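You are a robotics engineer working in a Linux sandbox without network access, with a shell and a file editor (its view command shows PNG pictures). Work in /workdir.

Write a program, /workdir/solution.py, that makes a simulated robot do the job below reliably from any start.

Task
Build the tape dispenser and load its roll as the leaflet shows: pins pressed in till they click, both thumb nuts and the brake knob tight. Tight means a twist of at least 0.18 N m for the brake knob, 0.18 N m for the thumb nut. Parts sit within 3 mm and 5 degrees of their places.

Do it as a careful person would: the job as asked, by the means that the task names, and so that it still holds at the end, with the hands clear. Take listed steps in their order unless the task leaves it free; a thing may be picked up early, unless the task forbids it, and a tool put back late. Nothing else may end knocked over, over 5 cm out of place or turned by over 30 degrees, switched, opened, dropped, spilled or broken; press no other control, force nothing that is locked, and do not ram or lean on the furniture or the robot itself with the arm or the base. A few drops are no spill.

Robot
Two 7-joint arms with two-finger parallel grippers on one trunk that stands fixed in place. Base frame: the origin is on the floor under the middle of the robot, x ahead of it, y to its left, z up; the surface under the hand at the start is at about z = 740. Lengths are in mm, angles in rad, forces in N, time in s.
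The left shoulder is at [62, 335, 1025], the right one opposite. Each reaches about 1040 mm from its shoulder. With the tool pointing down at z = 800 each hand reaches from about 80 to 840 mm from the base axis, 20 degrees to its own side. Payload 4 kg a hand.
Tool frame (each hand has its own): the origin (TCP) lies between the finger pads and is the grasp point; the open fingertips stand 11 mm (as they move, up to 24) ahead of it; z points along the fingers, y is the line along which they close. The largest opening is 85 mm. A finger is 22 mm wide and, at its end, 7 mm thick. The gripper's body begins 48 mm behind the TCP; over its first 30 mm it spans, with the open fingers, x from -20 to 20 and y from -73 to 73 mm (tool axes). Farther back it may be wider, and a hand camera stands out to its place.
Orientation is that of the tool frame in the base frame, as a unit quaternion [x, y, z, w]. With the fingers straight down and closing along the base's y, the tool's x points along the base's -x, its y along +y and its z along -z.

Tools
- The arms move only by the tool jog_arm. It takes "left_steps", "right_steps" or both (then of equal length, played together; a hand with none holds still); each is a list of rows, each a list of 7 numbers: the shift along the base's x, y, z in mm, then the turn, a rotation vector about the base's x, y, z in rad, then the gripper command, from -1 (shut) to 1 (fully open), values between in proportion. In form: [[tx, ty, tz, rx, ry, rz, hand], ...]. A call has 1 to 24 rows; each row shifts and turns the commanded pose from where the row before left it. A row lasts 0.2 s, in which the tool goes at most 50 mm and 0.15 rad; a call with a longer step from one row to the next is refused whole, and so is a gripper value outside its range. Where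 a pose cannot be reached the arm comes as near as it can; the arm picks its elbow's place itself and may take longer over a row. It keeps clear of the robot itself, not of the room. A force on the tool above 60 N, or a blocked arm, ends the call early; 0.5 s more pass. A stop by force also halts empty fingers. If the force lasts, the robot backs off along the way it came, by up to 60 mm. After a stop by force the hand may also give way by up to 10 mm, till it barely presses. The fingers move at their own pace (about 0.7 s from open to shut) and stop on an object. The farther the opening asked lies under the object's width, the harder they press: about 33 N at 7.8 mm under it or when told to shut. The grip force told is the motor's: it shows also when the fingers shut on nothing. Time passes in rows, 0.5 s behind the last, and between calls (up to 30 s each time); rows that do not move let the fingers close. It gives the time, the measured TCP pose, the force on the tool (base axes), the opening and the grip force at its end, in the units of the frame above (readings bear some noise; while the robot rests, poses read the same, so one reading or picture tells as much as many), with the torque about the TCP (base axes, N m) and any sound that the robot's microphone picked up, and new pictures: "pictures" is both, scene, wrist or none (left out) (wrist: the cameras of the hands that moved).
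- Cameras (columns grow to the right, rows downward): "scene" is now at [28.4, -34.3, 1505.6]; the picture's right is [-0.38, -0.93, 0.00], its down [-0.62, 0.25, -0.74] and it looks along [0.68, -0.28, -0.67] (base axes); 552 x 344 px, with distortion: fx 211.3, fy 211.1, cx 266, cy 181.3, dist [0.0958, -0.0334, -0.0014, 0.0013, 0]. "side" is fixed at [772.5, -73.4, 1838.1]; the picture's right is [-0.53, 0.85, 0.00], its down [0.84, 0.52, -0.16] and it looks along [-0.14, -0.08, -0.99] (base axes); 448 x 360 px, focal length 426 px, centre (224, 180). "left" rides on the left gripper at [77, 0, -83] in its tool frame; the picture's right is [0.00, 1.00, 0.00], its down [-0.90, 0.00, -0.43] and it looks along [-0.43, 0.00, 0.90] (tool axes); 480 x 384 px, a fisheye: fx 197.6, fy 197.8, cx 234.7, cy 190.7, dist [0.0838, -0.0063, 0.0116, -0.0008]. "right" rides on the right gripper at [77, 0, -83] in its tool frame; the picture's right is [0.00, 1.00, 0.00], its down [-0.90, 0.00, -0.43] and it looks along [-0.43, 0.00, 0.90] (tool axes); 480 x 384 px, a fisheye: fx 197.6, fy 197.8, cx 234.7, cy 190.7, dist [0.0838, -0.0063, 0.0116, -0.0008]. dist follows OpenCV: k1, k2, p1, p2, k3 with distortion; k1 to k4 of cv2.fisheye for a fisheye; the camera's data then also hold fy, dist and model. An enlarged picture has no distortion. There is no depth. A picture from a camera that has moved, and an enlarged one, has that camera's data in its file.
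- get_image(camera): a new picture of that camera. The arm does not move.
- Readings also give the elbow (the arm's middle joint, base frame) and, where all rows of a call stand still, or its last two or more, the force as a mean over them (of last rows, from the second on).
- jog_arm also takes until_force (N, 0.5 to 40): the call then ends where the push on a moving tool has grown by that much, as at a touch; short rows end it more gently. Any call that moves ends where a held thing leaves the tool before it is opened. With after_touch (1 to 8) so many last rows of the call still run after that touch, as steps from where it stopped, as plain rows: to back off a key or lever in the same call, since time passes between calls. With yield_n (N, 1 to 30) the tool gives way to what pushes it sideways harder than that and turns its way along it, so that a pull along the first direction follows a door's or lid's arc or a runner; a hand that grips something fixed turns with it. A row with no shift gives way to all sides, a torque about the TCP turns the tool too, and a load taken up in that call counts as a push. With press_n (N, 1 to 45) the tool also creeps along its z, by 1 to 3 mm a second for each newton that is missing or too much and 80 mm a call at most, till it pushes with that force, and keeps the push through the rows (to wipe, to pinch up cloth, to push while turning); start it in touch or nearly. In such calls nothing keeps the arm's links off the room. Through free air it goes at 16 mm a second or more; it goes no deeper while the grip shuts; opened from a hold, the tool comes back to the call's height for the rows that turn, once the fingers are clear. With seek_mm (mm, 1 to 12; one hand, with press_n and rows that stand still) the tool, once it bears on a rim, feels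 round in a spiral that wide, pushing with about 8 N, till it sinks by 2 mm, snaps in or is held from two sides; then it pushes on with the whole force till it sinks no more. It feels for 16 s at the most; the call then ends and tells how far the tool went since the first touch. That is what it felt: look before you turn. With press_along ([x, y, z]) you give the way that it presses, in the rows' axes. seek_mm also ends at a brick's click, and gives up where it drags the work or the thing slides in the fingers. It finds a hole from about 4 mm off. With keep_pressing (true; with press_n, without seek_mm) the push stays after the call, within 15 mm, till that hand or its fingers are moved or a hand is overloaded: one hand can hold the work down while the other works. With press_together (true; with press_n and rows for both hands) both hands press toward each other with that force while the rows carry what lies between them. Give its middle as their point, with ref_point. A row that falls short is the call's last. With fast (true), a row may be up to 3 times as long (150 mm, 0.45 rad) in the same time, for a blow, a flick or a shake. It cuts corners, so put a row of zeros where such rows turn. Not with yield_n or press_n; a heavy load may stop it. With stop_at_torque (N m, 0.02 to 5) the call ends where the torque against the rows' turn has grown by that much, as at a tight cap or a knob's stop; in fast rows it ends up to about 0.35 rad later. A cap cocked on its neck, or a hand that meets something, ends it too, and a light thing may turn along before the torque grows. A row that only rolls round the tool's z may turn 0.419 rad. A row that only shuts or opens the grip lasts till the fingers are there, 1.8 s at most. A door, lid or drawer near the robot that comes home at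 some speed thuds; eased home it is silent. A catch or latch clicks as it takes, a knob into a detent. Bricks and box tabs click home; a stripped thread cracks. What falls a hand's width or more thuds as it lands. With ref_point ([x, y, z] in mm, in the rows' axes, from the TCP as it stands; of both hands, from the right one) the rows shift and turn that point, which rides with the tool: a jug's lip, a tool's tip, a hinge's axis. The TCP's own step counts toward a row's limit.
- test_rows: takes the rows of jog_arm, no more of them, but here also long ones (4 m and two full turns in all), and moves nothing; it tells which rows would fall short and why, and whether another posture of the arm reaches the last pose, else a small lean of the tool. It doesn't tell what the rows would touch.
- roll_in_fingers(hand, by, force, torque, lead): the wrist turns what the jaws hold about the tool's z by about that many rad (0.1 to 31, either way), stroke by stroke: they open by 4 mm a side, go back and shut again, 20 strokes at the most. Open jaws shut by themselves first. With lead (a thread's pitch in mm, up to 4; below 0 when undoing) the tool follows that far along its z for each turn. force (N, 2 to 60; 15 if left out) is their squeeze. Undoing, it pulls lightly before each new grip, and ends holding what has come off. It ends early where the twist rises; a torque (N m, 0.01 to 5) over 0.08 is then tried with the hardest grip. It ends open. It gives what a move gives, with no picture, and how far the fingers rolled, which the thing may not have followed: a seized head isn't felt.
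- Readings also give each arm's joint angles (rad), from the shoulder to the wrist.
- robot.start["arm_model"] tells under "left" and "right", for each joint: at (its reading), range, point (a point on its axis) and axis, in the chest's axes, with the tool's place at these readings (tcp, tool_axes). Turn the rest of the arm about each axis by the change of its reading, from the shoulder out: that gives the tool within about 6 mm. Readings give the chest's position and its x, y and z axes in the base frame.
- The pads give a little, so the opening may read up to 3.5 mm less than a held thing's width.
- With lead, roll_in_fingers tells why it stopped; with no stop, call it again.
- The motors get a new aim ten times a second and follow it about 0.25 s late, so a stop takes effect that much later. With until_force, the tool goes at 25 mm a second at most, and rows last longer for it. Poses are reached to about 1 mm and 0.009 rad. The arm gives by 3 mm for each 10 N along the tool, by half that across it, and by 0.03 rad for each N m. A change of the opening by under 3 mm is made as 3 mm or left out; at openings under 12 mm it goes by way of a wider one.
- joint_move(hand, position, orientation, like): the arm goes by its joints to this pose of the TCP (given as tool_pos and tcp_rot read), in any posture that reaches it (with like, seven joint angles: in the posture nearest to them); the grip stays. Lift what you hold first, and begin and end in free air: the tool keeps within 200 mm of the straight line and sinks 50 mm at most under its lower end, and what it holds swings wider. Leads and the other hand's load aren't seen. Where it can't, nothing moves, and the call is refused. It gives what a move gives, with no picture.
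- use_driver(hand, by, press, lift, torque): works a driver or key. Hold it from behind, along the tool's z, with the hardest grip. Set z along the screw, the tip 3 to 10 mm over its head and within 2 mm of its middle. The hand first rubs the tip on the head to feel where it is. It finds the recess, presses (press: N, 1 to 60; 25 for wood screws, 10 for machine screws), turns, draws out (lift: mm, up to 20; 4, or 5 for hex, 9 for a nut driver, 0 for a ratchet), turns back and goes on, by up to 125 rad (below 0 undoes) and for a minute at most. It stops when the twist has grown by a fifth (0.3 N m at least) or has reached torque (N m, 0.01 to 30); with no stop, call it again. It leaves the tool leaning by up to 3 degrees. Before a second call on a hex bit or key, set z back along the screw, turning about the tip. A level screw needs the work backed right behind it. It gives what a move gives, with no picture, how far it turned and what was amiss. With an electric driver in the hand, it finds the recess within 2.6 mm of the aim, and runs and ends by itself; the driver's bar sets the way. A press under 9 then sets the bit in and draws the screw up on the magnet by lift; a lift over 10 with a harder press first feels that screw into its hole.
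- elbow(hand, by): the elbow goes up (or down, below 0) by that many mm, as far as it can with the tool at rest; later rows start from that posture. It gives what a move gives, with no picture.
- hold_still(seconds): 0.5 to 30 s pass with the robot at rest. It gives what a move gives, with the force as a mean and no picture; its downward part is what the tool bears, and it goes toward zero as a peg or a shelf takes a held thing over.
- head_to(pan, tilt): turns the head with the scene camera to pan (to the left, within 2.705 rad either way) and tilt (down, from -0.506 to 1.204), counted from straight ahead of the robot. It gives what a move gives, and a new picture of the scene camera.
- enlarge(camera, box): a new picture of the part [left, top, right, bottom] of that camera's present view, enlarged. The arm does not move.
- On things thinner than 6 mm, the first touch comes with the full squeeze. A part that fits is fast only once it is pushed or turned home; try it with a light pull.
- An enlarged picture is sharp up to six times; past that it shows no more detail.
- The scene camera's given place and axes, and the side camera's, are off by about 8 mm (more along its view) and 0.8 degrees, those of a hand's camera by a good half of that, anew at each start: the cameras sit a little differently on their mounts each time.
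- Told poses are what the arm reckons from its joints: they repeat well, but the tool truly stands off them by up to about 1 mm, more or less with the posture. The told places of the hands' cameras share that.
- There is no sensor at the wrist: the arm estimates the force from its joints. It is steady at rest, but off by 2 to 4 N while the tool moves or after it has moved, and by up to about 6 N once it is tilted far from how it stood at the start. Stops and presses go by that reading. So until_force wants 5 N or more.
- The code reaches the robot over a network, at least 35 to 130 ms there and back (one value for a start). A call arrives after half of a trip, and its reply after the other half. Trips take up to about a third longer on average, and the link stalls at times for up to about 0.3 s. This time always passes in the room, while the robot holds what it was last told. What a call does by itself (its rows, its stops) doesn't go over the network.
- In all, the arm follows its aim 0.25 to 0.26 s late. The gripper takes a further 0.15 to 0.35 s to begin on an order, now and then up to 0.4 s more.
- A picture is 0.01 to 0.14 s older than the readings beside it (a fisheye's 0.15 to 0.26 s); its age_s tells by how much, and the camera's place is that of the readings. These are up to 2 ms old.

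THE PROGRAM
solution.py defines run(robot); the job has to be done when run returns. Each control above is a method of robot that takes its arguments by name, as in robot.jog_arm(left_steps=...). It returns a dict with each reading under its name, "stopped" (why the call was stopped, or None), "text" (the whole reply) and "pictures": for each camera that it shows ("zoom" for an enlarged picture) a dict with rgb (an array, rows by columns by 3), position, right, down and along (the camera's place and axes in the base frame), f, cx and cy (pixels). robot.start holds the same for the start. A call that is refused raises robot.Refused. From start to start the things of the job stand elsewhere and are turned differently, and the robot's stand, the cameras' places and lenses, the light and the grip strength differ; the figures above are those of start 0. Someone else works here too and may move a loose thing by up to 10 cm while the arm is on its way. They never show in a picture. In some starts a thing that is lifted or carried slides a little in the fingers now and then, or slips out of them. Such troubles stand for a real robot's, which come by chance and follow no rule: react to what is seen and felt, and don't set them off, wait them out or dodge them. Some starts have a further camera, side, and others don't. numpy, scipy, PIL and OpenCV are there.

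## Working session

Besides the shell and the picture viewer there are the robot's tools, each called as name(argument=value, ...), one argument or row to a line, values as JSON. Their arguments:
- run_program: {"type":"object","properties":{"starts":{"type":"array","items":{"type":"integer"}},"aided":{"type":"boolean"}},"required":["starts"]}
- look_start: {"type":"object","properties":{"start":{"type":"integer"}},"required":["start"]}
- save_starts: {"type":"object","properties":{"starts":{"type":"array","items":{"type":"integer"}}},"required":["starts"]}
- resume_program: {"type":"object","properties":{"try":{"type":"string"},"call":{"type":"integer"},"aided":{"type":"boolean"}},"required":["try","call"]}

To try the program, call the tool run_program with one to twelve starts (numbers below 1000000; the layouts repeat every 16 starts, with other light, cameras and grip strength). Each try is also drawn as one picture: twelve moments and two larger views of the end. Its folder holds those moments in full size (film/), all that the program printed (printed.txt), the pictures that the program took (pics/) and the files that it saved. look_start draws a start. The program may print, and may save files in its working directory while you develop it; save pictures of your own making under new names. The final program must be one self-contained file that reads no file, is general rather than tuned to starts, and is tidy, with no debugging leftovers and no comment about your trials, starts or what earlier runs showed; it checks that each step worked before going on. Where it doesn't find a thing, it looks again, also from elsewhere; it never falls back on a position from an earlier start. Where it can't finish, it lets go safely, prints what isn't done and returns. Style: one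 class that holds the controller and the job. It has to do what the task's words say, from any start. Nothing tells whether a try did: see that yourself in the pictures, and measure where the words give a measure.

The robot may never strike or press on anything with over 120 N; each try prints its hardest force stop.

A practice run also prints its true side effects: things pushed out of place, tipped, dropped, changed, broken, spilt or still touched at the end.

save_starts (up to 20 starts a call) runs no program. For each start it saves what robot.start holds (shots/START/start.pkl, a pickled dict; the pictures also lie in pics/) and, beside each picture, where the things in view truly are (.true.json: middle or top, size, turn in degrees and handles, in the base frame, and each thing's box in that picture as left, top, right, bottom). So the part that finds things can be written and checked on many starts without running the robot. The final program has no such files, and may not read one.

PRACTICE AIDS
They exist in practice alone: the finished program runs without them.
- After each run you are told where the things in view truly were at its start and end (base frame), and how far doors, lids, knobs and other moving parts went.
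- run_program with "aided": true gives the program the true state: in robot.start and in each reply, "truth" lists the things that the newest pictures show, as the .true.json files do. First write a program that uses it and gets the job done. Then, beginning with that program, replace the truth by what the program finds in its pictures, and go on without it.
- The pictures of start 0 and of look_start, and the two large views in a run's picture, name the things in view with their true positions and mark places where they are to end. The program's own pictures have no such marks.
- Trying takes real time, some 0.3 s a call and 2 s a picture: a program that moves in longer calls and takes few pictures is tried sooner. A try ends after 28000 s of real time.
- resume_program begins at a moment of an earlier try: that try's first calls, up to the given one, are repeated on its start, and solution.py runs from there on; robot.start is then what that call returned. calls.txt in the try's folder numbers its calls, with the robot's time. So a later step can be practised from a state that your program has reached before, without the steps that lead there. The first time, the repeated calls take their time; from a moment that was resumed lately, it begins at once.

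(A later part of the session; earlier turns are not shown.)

View /workdir/pics/a.png

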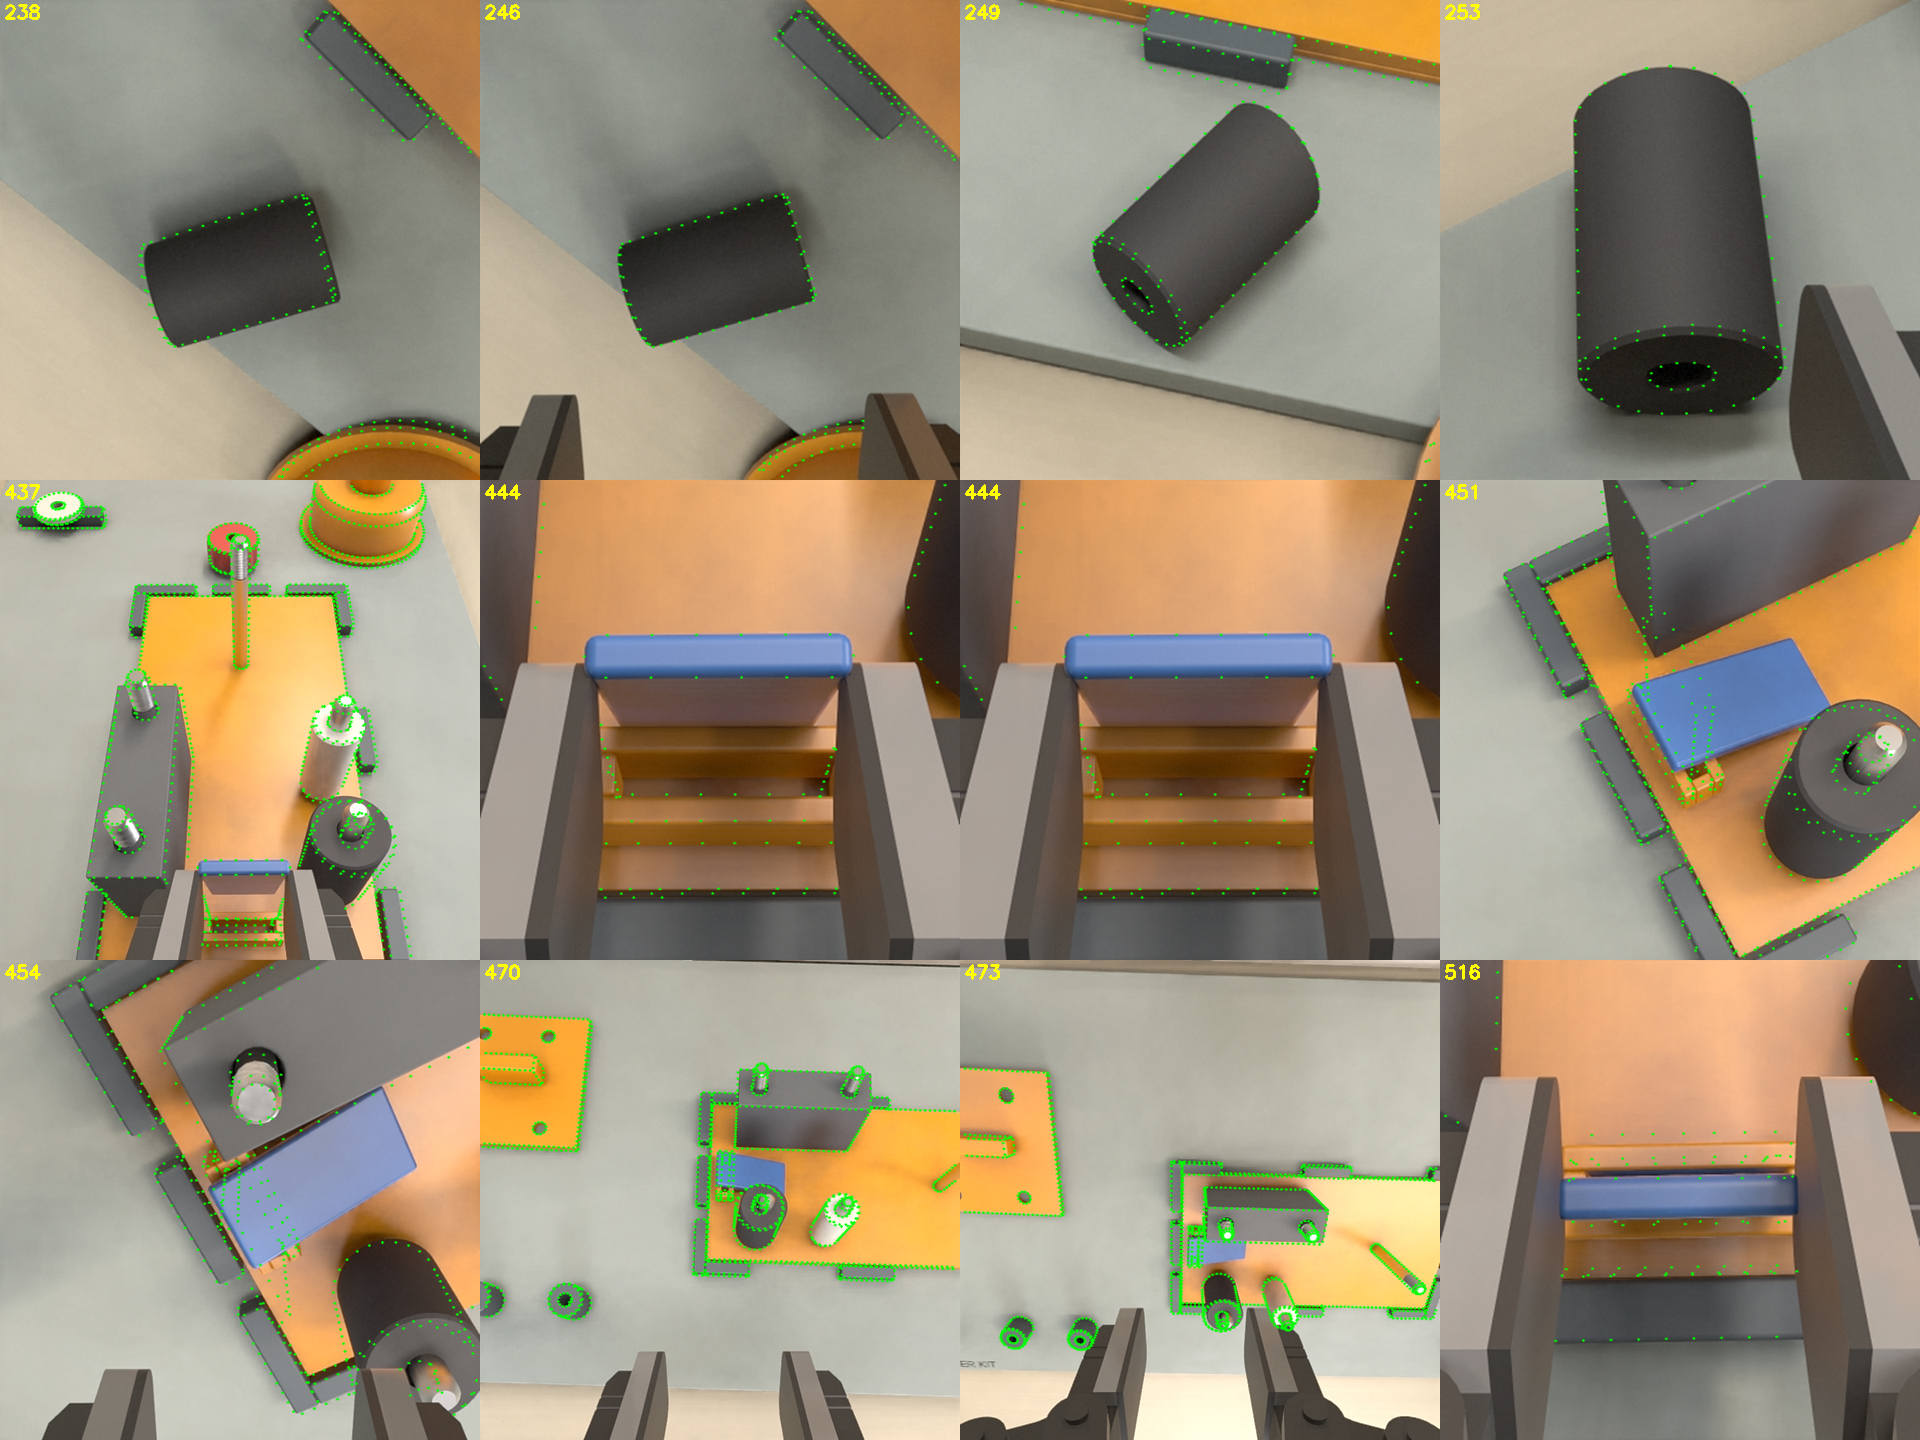

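```bash
cd /workdir && wc -l src/*.py && cat src/g_job.py
```

```text
  233 src/a_geom.py
  140 src/b_vis.py
  116 src/c_kit.py
  110 src/d_arm.py
  329 src/e_find.py
  125 src/e_plan.py
  236 src/f_ctl.py
  198 src/g_job.py
  412 src/h_act.py
 1899 total

    # ---- finding -----------------------------------------------------------

    def find_plate(self):
        for hand, y in (("right", -60), ("left", 120), ("right", -260), ("left", 320)):
            view = self.view_from(hand, pose((500, y, TABLE_Z + 310)) @ pointing_down(0, 0.12),
                                  lattice((380, 820), (y - 330, y + 330), (TABLE_Z, TABLE_Z), 700))
            for guess in plate_guesses(view, self.kit[2, 3]):
                guess = fit([view], SIDE_PLATE + NEST, guess, [], (5, 5, 5, 0.01, 0.01, 0.03), (6, 4, 3))
                if guess[0, 3] < 780 and edge_share([view], SIDE_PLATE + NEST, guess, []) > 0.4:
                    self.kit = self.plate = pose((*guess[:2, 3], self.kit[2, 3]), UP * offset(np.eye(4), guess)[5])
                    return
        raise Setback("the side plate was not found")

    def learn_hand(self, hand):
        """Finds where this hand's camera sits, and where the kit is by this arm's reckoning."""
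        for turn in (0, 0.2, -0.2):
            views = self.plate_views(hand, turn)
            mount, plate = calibrate(views, self.plate)
            if edge_share(views, SIDE_PLATE, plate, [body(NEST, plate)]) > 0.62:
                self.mount[hand], self.kit, self.plate = mount, plate, plate
                tiles = self.tile_views(hand, BOARD_STRIP)
                self.kit = fit(tiles, BOARD + NEST + sum(HOLDERS, []), plate, [body(SIDE_PLATE, plate)],
                               (1, 1, 0.3, 1e-4, 1e-4, 0.005), (3, 2, 1), pivot=plate, step=5.0)
                return tiles
        raise Setback(f"the {hand} camera could not be lined up")

    def survey(self, views, area):
        """Looks in wide views for every loose part whose place is not known."""
        for part in sorted(self.parts, key=lambda p: -np.sort(np.ptp(p.kind.skin, axis=0))[1:].prod()):
            if part.T is None:
                world, best = self.world(), 0.42
                for foot in spots(views, part.kind, world, self.kit, area)[:4]:
                    if any(norm(foot - seen) < 25 for seen in part.mistaken):
                        continue
                    good = [v for v in views if within(v, project(v, foot + UP * 20), 12)]
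                    nearest = min(good or views, key=lambda v: norm(v.T[:3, 3] - foot))
                    good = [v for v in good if v.hand == nearest.hand][:3]
                    T, score = search(good, part.kind, foot, world, self.kit[2, 3])
                    if score > best:
                        part.T, best = T, score
                    if best > 0.62:
                        break

    def look_for(self, part):
        """Looks for a part that is not where it was thought: on its post, in its holder,
        along the way on which it was lost, then all over."""
        goal = self.plate @ part.goal
        if part.trail and norm((part.trail[-1] - goal[:3, 3])[:2]) < 50:
            gap = self.gap_under(part, goal)
            if gap is not None:
                part.T = shifted(goal, UP * gap)
                return
        if part.store is not None and self.is_in_store(part, self.close_views(part, self.kit @ part.store)):
            return
        for place in line(*part.trail[::-1], 120) if part.trail else ():
            if part.T is None:
                middle = np.append(place[:2], self.kit[2, 3])
                area = lattice((-160, 160), (-160, 160), (0, 0), 400) + middle
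                hand = self.hand_for(middle)
                views = [self.view_from(hand, T, area) for T in self.stations(hand, middle, 330)]
                x, y, _ = apply(inv(self.kit), middle)
                self.survey(views, ((x - 160, x + 160), (y - 160, y + 160)))
        for depth in STRIPS:
            for hand in sorted(HANDS, key=lambda h: h != self.active):
                if part.T is None:
                    self.survey(self.tile_views(hand, depth), (depth, TABLE_Y))
        if part.T is None:
            part.mistaken.clear()
            raise Setback("it was not found")

    def lose(self, part, first, last):
        """Notes that a part went astray somewhere between two points."""
        part.T, part.seat, part.trail, part.tried = None, None, [first, last], []

    def hand_for(self, point):
        return min(HANDS, key=lambda h: norm(self.arm[h].shoulder - point) + 120 * (h != self.active))

    def close_views(self, part, T, hand=None):
        """Two pictures, from different sides, of the place where a part would be at a pose."""
        kind, mid = part.kind, apply(T, part.kind.mid)
        hand = hand or self.hand_for(mid)
        area = lattice(*[(-kind.reach - 14, kind.reach + 14)] * 2, (0, 0), 400) + mid
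        stations = self.stations(hand, mid, 150 + 1.3 * kind.reach, part)
        return [self.view_from(hand, station, area) for station in stations]

    def is_in_store(self, part, views):
        """Whether the views show a part where the kit holds it; if so, notes just how it sits."""
        store, world = self.kit @ part.store, self.world(part)
        slack = (2, 2, 0.5, 0.002, 0.002, 0.002) if part.kind is WASHER else (1, 1, 0.5, 0.015, 0.015, 0.03)
        T = fit(views, part.kind.solids, store, world, slack, (3, 2, 1, 0.5), store)
        share = edge_share(views, part.kind.solids, T, world)
        self.note("stored", part.kind.name, offset(store, T), share)  #dev
        if share > 0.5:
            part.T = T
        return share > 0.5

    def inspect(self, part, hand):
        """Measures a loose part from close by, with the hand that is to take it. The more
        often it could not be taken there, the more clearly it has to show."""
        self.use(hand)
        views, world = self.close_views(part, part.T, hand), self.world(part)
        stored = part.store is not None and norm((part.T - self.kit @ part.store)[:2, 3]) < 6
        if stored and self.is_in_store(part, views):
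            return
        foot = on_floor(apply(part.T, [part.kind.mid]), world, self.kit[2, 3])[0]
        T, score = search(views, part.kind, foot, world, self.kit[2, 3], part.T)
        self.note("inspected", part.kind.name, offset(part.T, T)[:3] if T is not None else None, score, np.degrees(angle(T[:3, 2], UP)) if T is not None else None)  #dev
        if score < 0.52 + 0.03 * len(part.tried):
            part.mistaken.append(foot)
            self.lose(part, foot, foot)
            raise Setback("it is not where it was seen")
        part.T = T

    def gap_under(self, part, T, glance=False):
        """How far over the pose T a part is seen to sit on its post; None if it is not there.
        With `glance`, a look from where the hand is does if it shows the part fully seated."""
        kind, hand = part.kind, self.active
        for quick in (True, False)[not glance:]:
            views = ([self.view_from(hand, self.tool(hand), apply(T, kind.skin), 12)] if quick else
                     self.close_views(part, T, hand))
            world = self.world(part)
            seen = fit_on_post(views, kind, T, world)
            share = min(edge_share([view], kind.solids, seen, world) for view in views)
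            self.note("  sits", offset(T, seen) * (1, 1, 1, 57, 57, 57), share)  #dev
            if share > 0.55 and not (quick and seen[2, 3] - T[2, 3] > 1.5):
                return seen[2, 3] - T[2, 3]
        return None

    # ---- planning ----------------------------------------------------------

    def resting_places(self, part, hand, upright):
        """Poses in which a hand can leave a part clear on the board, with their costs."""
        kind, world = part.kind, [b for b in self.world(part) if b.reach < 300]
        radius = np.abs(kind.skin[:, :2]).max()
        places = apply(self.kit, lattice((BOARD_X[0] + radius + 12, BOARD_X[1] - 60), (-370, 370), (0, 0), 15))
        room = clearance(world, places + UP * 6, 200.0) - radius
        tools = np.array([pose(p + UP * 60) @ pointing_down() for p in places])
        reach = {h: posture(self.arm[h], tools)[1] > 0.15 for h in HANDS}
        costs = (0.0015 * norm(places - (self.plate @ part.goal)[:3, 3]) + 0.02 * np.maximum(70 - room, 0)
                 + 0.5 * ~reach[hand] + 0.8 * ~(reach["left"] & reach["right"]))
        chosen = []
        for i in np.argsort(costs):
            if room[i] > 14 and len(chosen) < 8 and all(norm(places[i] - places[j]) > 55 for j in chosen):
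                chosen.append(i)
        faces = [np.eye(4)] if upright else [
            pose(UP * np.abs(kind.skin[:, 0]).max(), (0, s * np.pi / 2, 0)) @ pose(-kind.mid) for s in (-1, 1)]
        faces = [pose(turn=UP * a) @ face for a in np.arange(12) * np.pi / 6 for face in faces]
        targets = np.array([shifted(face, places[i]) for i in chosen for face in faces]).reshape(-1, 4, 4)
        clear = clearance(world, spread(targets, kind.skin), 12.0).min(axis=1) > 9
        return targets[clear], np.repeat(costs[chosen], len(faces))[clear]

    def seats(self, part):
        """The poses, in the plate's frame, in which a part may be let go at its goal, with their costs."""
        lifts = (0, 2, 4) if part.kind is WASHER else (0,)
        seats = np.array([pose(UP * lift) @ part.goal @ twin for lift in lifts
                          for twin in part.kind.twins if twin[2, 2] > 0])
        return seats, 0.3 * (seats[:, 2, 3] - part.goal[2, 3])

    def move_to_goal(self, part, T, hand):
        kind, g = part.kind, grasps(part.kind)
        seats, costs = self.seats(part)
        allowed = g.coaxial if kind.screws else np.abs(g.leans) < deg(31 if kind.stands else 65)
        grasp_costs = np.where(allowed, 2 * g.leans ** 2, np.inf)
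        move = best_move(self.arm[hand], kind, T, self.plate @ seats, costs, grasp_costs,
                         kind.entry + HOVER - part.goal[2, 3], self.world(part), part.tried)
        move.final = True
        return move

    def move_to_board(self, part, T, hand, upright):
        """A move to a resting place from which the part can be taken further."""
        targets, costs = self.resting_places(part, hand, upright)
        for _ in range(4):
            if not len(targets):
                break
            move = best_move(self.arm[hand], part.kind, T, targets, costs, 0 * grasps(part.kind).costs, 40,
                             self.world(part), part.tried)
            move.final = False
            if np.isinf(move.cost) or self.plan(part, move.target, 1 if upright else 2):
                return move
            keep = norm(targets[:, :3, 3] - move.target[:3, 3]) > 30
            keep |= angle(targets[:, :3, 1], move.target[:3, 1]) > (4 if part.kind.round and upright else 1)
            targets, costs = targets[keep], costs[keep]
        return Bag(cost=np.inf)

    def plan(self, part, T, most=3):
        """The next move of a part that lies at T, of `most` moves: to its goal if one grasp allows
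        it, else to a place where it stands upright or, failing that, lies on its side."""
        ways = (lambda hand: self.move_to_goal(part, T, hand),
                lambda hand: self.move_to_board(part, T, hand, part.kind.stands),
                lambda hand: self.move_to_board(part, T, hand, False))
        for way in ways[:most]:
            moves = {hand: way(hand) for hand in HANDS}
            hand = min(HANDS, key=lambda h: moves[h].cost + 0.6 * (h != self.active))
            if np.isfinite(moves[hand].cost):
                moves[hand].hand, moves[hand].seat = hand, inv(self.plate) @ moves[hand].target
                return moves[hand]
        return None
```

```bash
cd /workdir && cat src/h_act.py
```

```text
    # ---- taking and letting go ---------------------------------------------

    def check_hold(self):
        held = self.held
        if held:
            before, held.place = held.place, self.held_pose()[:3, 3]
            if self.gap(held.hand) < max(held.width - 5, 0.35 * held.width):
                self.held = None
                self.lose(held.part, before, held.place)
                raise Setback("it left the fingers")

    def glide(self, hand, T, way, stops, force=12):
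        """Nears T along `way`, halting at the given distances from it. Each leg takes out what the
        last one missed by, less the play of the joints. False if something is in the way."""
        point = self.held.T[:3, 3] if self.held else np.zeros(3)
        for left in stops:
            tool = self.tool(hand)
            turn = shortened(offset(tool, T)[3:], 0.004)
            miss = apply(T, point) - apply(tool, point)
            shift = (shortened(miss - (miss @ way) * way, 0.3) + (miss @ way - left) * way
                     - np.cross(turn, tool[:3, :3] @ point))
            rows = int(max(norm(shift) / 5, norm(turn) / 0.03)) + 1
            reply = self.jog(hand, [np.append(shift, turn) / rows] * rows + [STILL], until_force=force)
            self.note("   glide", left, offset(shifted(T, -left * way) @ pose(point), self.tool(hand) @ pose(point)) * (1, 1, 1, 1e3, 1e3, 1e3), self.state[f"{hand}_force"])  #dev
            self.check_hold()
            if reply["stopped"]:
                return False
        return True

    def widest_opening(self, tool, width, world):
        for extra in (20, 14):
            gap = min(width + extra, OPEN)
            if clearance(world, apply(tool, np.vstack([pad_points(gap), hull_points(gap)]))).min() > 2.5:
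                return gap
        return loose_gap(width)

    def pick(self, part, move):
        hand, kind, world = move.hand, part.kind, self.world(part)
        tool = move.source @ move.grasp
        back = standoff(kind, move.source, tool)
        part.tried.append(tool)
        self.opening[hand] = self.widest_opening(tool, move.width, world)
        view = self.view_from(hand, shifted(tool, -back * tool[:3, 2]), apply(move.source, kind.skin), 10)
        T = fit([view], kind.solids, move.source, world, (0.6, 0.6, 0.3, 0.004, 0.004, 0.01), (2, 1, 0.5))
        self.note("  hover", offset(move.source, T), edge_share([view], kind.solids, T, world))  #dev
        if edge_share([view], kind.solids, T, world) < 0.45:
            raise Setback("it has moved")
        tool = T @ move.grasp
        aim = shifted(tool, -UP * extra_depth(kind, T, apply(tool, pad_points(move.width)), world, len(part.tried)))
        if not self.glide(hand, aim, tool[:3, 2], (back - 10, back - 16, 3, 0)):
            raise Setback("the fingers met something")
        miss = offset(np.eye(4), inv(tool) @ self.tool(hand)) * (1, 0, 1, 0, 1, 0)
        self.set_opening(hand, 0)
        self.note("  shut", self.gap(hand), move.width, miss)  #dev
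        if not max(move.width - 4.5, 1.5) < self.gap(hand) < move.width + 2.5:
            self.set_opening(hand, loose_gap(max(self.gap(hand), move.width)))
            raise Setback("the fingers did not get it")
        part.tried.clear()
        self.held = Bag(hand=hand, part=part, width=move.width, source=T, place=T[:3, 3], grasp=move.grasp,
                        T=inv(move.grasp @ pose(miss[:3], miss[3:])))
        if self.is_on_post(part):
            self.lift_clear()
        else:
            self.jog(hand, [(0, 0, rise, 0, 0, 0) for rise in (3, 6, 10, 16)])
            self.check_hold()

    def is_on_post(self, part):
        """Whether a part was seen upright over its goal, at whatever height."""
        goal = self.plate @ part.goal
        miss = apply(part.T, part.kind.mid) - apply(goal, part.kind.mid)
        return norm(miss[:2]) < 4 and turn_between(part.kind, part.T, goal) < 0.2

    def tool_for(self, T, lift=0.0):
        """The tool pose that has the held part `lift` mm over a pose."""
        return shifted(T, UP * lift) @ inv(self.held.T)

    def held_pose(self):
        return self.tool(self.held.hand) @ self.held.T

    def height_over(self, T):
        return self.held_pose()[2, 3] - T[2, 3]

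    def measure_hold(self, also=()):
        """Finds how the part sits in the fingers, in which it may have slid or swung.
        Gives the picture, which takes in the points `also`."""
        held, world = self.held, self.world()
        self.jog(held.hand, [STILL])
        self.check_hold()
        view = self.picture(held.hand, np.vstack([apply(self.held_pose(), held.part.kind.skin), *also]), 11)
        pads = view.tool @ pose((0, 0, fingertip(held.width) - 8))
        T, share = fit_between_pads(view, held.part.kind, view.tool @ held.T, pads, world)
        self.note("  in hand", offset(held.T, inv(view.tool) @ T) * (1, 1, 1, 57, 57, 57), share)  #dev
        if share > 0.45:
            held.T = inv(view.tool) @ T
        return view

    def choose_for_hold(self, targets, costs, rise):
        """Of some poses for the held part, the best for the way that it is held; None if none serves."""
        tools = targets @ inv(self.held.T)
        costs = costs + strain(self.arm[self.held.hand], tools, rise)
        return cheapest(tools, costs, self.held.part.kind, self.held.width, self.world())[0]

    def lower(self, T, force, beyond=3.0):
        """Lowers the held part toward a pose, and a little beyond, till it bears."""
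        drop = self.height_over(T) + beyond
        fine = int(np.clip(drop, 1, 4 + beyond))
        coarse = int(abs(drop - fine) / 5) + 1
        rows = [(drop - fine) / coarse] * coarse + [1] * fine + [0]
        self.jog(self.held.hand, [(0, 0, -row, 0, 0, 0) for row in rows], until_force=force)
        self.check_hold()
        self.note("  lowered", offset(T, self.held_pose()) * (1, 1, 1, 57, 57, 57), self.state[f"{self.held.hand}_force"])  #dev

    def lift_clear(self):
        """Draws the held part straight up, off whatever it is on or in."""
        hand, lowest = self.held.hand, apply(self.held_pose(), self.held.part.kind.skin)[:, 2].min()
        rise = max(self.kit[2, 3] + POST_HEIGHT + HOVER - lowest, 2.0)
        self.glide(hand, shifted(self.tool(hand), UP * rise), UP, [0], 30)

    def release(self):
        """Opens the fingers and draws them back."""
        held, T = self.held, self.held_pose()
        self.held, held.part.T = None, T
        self.set_opening(held.hand, loose_gap(held.width))
        self.draw_back(held.hand, standoff(held.part.kind, T, self.tool(held.hand)) + 8)

    def draw_back(self, hand, distance):
        tool = self.tool(hand)
        self.follow(hand, [pulled_in(self.arm[hand], shifted(tool, -distance * tool[:3, 2]))], shift=12.0)

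    def set_down(self, target):
        """Leaves the held part on the board."""
        hand = self.held.hand
        self.travel(hand, self.tool_for(target, 2 * HOVER))
        self.measure_hold()
        self.glide(hand, self.tool_for(target), -UP, (22, 6))
        for force in (7, 10):
            self.lower(target, force, 2)
            if self.height_over(target) < 1.5:
                break
        if self.height_over(target) > 5:
            self.feel_in()
        self.release()

    def put_aside(self):
        """Leaves the held part where it can be taken anew; failing that, where it came from."""
        held = self.held
        self.lift_clear()
        for upright in (True, False)[not held.part.kind.stands:]:
            targets, costs = self.resting_places(held.part, held.hand, upright)
            choice = self.choose_for_hold(targets, costs, 40)
            if choice is not None:
                return self.set_down(targets[choice])
        return self.set_down(held.source)

    # ---- fitting -----------------------------------------------------------

    def hover_over(self, seat):
        """Brings the held part over its place and measures both. If it has shifted in the
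        fingers, the way in is chosen anew. Gives that seat and the pictures."""
        held = self.held
        kind, planned = held.part.kind, inv(held.grasp)
        for _ in range(3):
            lift = kind.entry - seat[2, 3]
            self.travel(held.hand, self.tool_for(self.plate @ seat, lift + HOVER))
            close = self.measure_hold([apply(self.plate @ seat, UP * (lift - 10))])
            slid = offset(planned, held.T)
            if kind.screws and (norm(held.T[:2, 3]) > 1.8 or angle(held.T[:3, 2], -UP) > 0.05):
                raise Setback("it sits askew in the fingers")
            if kind.screws or (norm(slid[:3]) < 4 and norm(slid[3:]) < 0.07):
                break
            seats, costs = self.seats(held.part)
            choice = self.choose_for_hold(self.plate @ seats, costs + norm((seats - seat)[:, :3, 0]), lift + HOVER)
            if choice is None:
                raise Setback("it has shifted too far in the fingers")
            seat, planned = seats[choice], held.T
        wide = self.picture(held.hand, apply(self.plate, lattice((-60, 60), (-110, 110), (0, 70), 300)))
        others = [body(kind.solids, self.held_pose()), *self.world(SIDE_PLATE)]
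        plate = fit([close, wide], SIDE_PLATE, self.plate, others, (0.7, 0.7, 0.3, 5e-4, 5e-4, 0.005),
                    (2, 1, 0.5), self.plate @ seat)
        self.note("  plate", offset(self.plate @ seat, plate @ seat) * (1, 1, 1, 57, 57, 57), edge_share([close, wide], SIDE_PLATE, plate, others))  #dev
        if edge_share([close, wide], SIDE_PLATE, plate, others) < 0.35:
            raise Setback("the side plate does not show where it should")
        self.plate = plate
        return seat, [close, wide]

    def tip_offset(self, seat, views):
        """How far the tip of the pin at a seat, if there is one, stands aside of its foot."""
        held = body(self.held.part.kind.solids, self.held_pose())
        for pin in self.parts:
            if pin.kind is PIN and pin.done and norm((pin.goal - seat)[:2, 3]) < 1:
                T = self.plate @ pin.goal
                seen = fit(views, PIN.solids, T, [held, *self.world(pin)], (0.2, 0.2, 0.2, 0.02, 0.02, 0.001),
                           (3, 2, 1, 0.5), T)
                self.note("  pin tip", apply(seen, UP * PIN.height) - apply(T, UP * PIN.height))  #dev
                return (apply(seen, UP * PIN.height) - apply(T, UP * PIN.height)) * (1, 1, 0)
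        return np.zeros(3)

    def feel_in(self):
        """Feels round for the hole, bearing lightly on its rim."""
        self.jog(self.held.hand, [STILL] * 2, press_n=10, press_along=[0, 0, -1], seek_mm=3)
        self.check_hold()

    def enter(self, mouth):
        """Takes the held part through the pose at which it meets its post or its hole."""
        self.glide(self.held.hand, self.tool_for(mouth), -UP, (10, 6, 2))
        depth = POST_HEIGHT - THREAD - self.held.part.goal[2, 3] + 2 if self.held.part.kind.screws else 5
        self.lower(mouth, 14, depth)
        if self.height_over(mouth) > -1.6:
            self.measure_hold()
        if self.height_over(mouth) > -1.6:
            self.feel_in()
        return self.height_over(mouth) <= -1.6

    def slide_home(self, T):
        """Lowers the held part along its posts till it lies on its seat."""
        for attempt in range(3):
            if attempt:
                self.feel_in()
            stops = [height for height in (30, 6) if height < self.height_over(T) - 3]
            if self.glide(self.held.hand, self.tool_for(T), -UP, stops, 15):
                self.lower(T, 10)
            self.measure_hold()
            if self.height_over(T) < 2.5:
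                return True
        return False

    def push_till_click(self, hand, depth):
        """Pushes down in short steps, by `depth` at most, and once more after the click."""
        goal = self.tool(hand)[2, 3] - depth
        for _ in range(32):
            last = self.clicked
            self.jog(hand, [(0, 0, -1, 0, 0, 0)] * 2 + [STILL], until_force=30)
            self.note("   push", self.tool(hand)[2, 3] - goal, self.state[f"{hand}_force"])  #dev
            if last or self.tool(hand)[2, 3] < goal or self.state[f"{hand}_force"][2] > 50:
                break
        for _ in range(12):
            if self.state[f"{hand}_force"][2] > 16:
                self.jog(hand, [(0, 0, 1.5, 0, 0, 0)] * 2 + [STILL])

    def push_pin(self, T):
        """Pushes the held pin into its boss. Tells whether it clicked or, having slid
        in the fingers first, at least stands in the bore."""
        for attempt in range(2):
            if attempt:
                self.feel_in()
            self.push_till_click(self.held.hand, self.height_over(T) + 3)
            self.check_hold()
            if self.clicked:
                return True
            self.measure_hold()
        miss = offset(T, self.held_pose())
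        return norm(miss[:2]) < 2 and -2 < miss[2] < 7

    def press_home(self, hand, T):
        """Presses a pin that has not clicked yet with the shut fingertips on its end."""
        for _ in range(2):
            if not self.clicked:
                heading = swing_and_heading(self.arm[hand], self.tool(hand))[3]
                onto = pose(apply(T, UP * (PIN.height + fingertip(0)))) @ pointing_down(heading)
                self.set_opening(hand, 0)
                self.travel(hand, shifted(onto, UP * 24))
                self.glide(hand, onto, -UP, (17, 12))
                self.push_till_click(hand, self.tool(hand)[2, 3] - onto[2, 3] + 3)
                self.clicked |= abs(self.tool(hand)[2, 3] - onto[2, 3]) < 1.5
                self.draw_back(hand, 45)
        return self.clicked

    def screw_down(self, part, T):
        """Turns a nut or knob down its thread till it is tight. The fingers keep a little high
        on it, clear of the cheek plate's handle."""
        hand, height = self.held.hand, self.held.grasp[2, 3] + 1.5
        self.held, part.T, turned = None, T, 0.0
        for by in (6.2, 12.5, 12.5, 12.5, 12.5, 12.5, 12.5):
            reply = self.call("roll_in_fingers", hand=hand, by=by, force=25, torque=TWIST, lead=PITCH)
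            self.opening[hand] = self.gap(hand)
            turned += abs(reply["fingers rolled"])
            left = max(THREAD - turned * PITCH / (2 * np.pi), 0)
            self.note("  rolled", turned, left, offset(T, self.tool(hand))[:3] - UP * height, self.gap(hand))  #dev
            heading = swing_and_heading(self.arm[hand], self.tool(hand))[3]
            grasp = pose(apply(T, UP * height)) @ pointing_down(heading)
            tight = twist_reached(reply) >= 0.75 * TWIST
            if tight and left > 1:
                self.draw_back(hand, 32)
                left = self.gap_under(part, T, glance=True)
                if left is None:
                    return False
                tight = left < 1.5
                self.travel(hand, shifted(grasp, UP * 32))
            if tight or "hold nothing" in reply["text"]:
                break
            self.glide(hand, grasp, -UP, [left])
        self.draw_back(hand, 32)
        return tight

    def put_on(self, part, seat):
        """Fits the held part and checks that it ended at its place. False if a nut or knob is on but not tight."""
        kind, hand, self.clicked = part.kind, self.held.hand, False
        for _ in range(3):
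            seat, views = self.hover_over(seat)
            T = self.plate @ seat
            mouth = shifted(T, UP * (kind.entry - seat[2, 3]) + self.tip_offset(seat, views))
            if self.enter(mouth) and (kind.screws or (self.push_pin if kind is PIN else self.slide_home)(T)):
                break
            self.lift_clear()
        else:
            raise Setback("it did not go on")
        seat = shifted(seat, UP * (part.goal[2, 3] - seat[2, 3]))
        T = self.plate @ seat
        if kind.screws:
            fast = self.screw_down(part, T)
        else:
            self.release()
            fast = kind is PIN and self.press_home(hand, T)
        gap = self.gap_under(part, T, glance=True)
        if gap is None and not fast:
            self.lose(part, T[:3, 3], T[:3, 3])
            raise Setback("it did not stay on")
        high = gap is not None and gap > 2.8
        if high and not kind.screws:
            part.T = shifted(T, UP * gap)
            raise Setback("it sits too high")
        part.seat = seat
        return not kind.screws or (fast and not high)

    # ---- the job -----------------------------------------------------------

    def next_move(self, part):
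        """Measures a part with the hand that is to take it, and plans its move."""
        move = self.plan(part, part.T)
        hand = move.hand if move else self.hand_for(part.T[:3, 3])
        for _ in range(2):
            self.inspect(part, hand)
            move = self.plan(part, part.T)
            if move is None:
                raise Setback("no grasp is free")
            if move.hand == hand:
                break
            hand = move.hand
        self.use(move.hand)
        self.note("  move", move.hand, move.final, move.cost, np.degrees(angle(move.grasp[:3, 2], -UP)), move.grasp[:3, 3], np.degrees(angle((move.source @ move.grasp)[:3, 2], -UP)))  #dev
        return move

    def recover(self):
        """Empties the hand, at the last on whatever is under it, and takes it back from the work."""
        for attempt in range(4):
            try:
                if self.held and attempt < 3:
                    self.put_aside()
                elif self.held:
                    self.lower(self.kit, 8)
                    self.release()
                return self.draw_back(self.active, 40)
            except Setback as why:
                print(f"While letting go: {why}.")

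    def has_fallen_home(self, part):
        """Whether a part has dropped into its very place; a pin that stands in its boss is pressed in."""
        if part.kind.screws or not self.is_on_post(part):
            return False
        T, self.clicked = self.plate @ part.goal, False
        gap = self.gap_under(part, T)
        if gap is not None and part.kind is PIN:
            if not self.press_home(self.active, T):
                raise Setback("it did not click")
            gap = self.gap_under(part, T, glance=True)
        return gap is not None and gap < 2

    def install(self, part):
        for _ in range(ATTEMPTS):
            try:
                if part.T is None:
                    self.look_for(part)
                if self.has_fallen_home(part):
                    part.seat = part.goal
                    return True
                move = self.next_move(part)
                self.pick(part, move)
                if move.final:
                    return self.put_on(part, move.seat)
                self.set_down(move.target)
            except Setback as why:
                print(f"The {part.kind.name}: {why}.")
                self.note("  !!", why, self.robot.n)  #dev
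                self.recover()
                if self.held:
                    break
        return False

    def prepare(self):
        for hand in HANDS:
            self.swing_to(hand, self.rest_pose(hand))
        self.find_plate()
        views = sum((self.learn_hand(hand) for hand in HANDS), [])
        for part in self.parts:
            if part.store is not None:
                part.T = self.kit @ part.store
        self.survey(views, (BOARD_STRIP, TABLE_Y))

    def build(self):
        try:
            self.prepare()
            for part in [p for p in self.parts if not p.done]:
                self.snapshot(part)  #dev
                part.done = self.install(part)
                if not part.done:
                    break
            self.travel(self.active, self.rest_pose(self.active))
        except Setback as why:
            print(f"Stopped: {why}.")
        missing = [p.kind.name for p in self.parts if not p.done]
        print("Not done: " + ", ".join(missing) + "." if missing else "The dispenser is built and loaded.")
```

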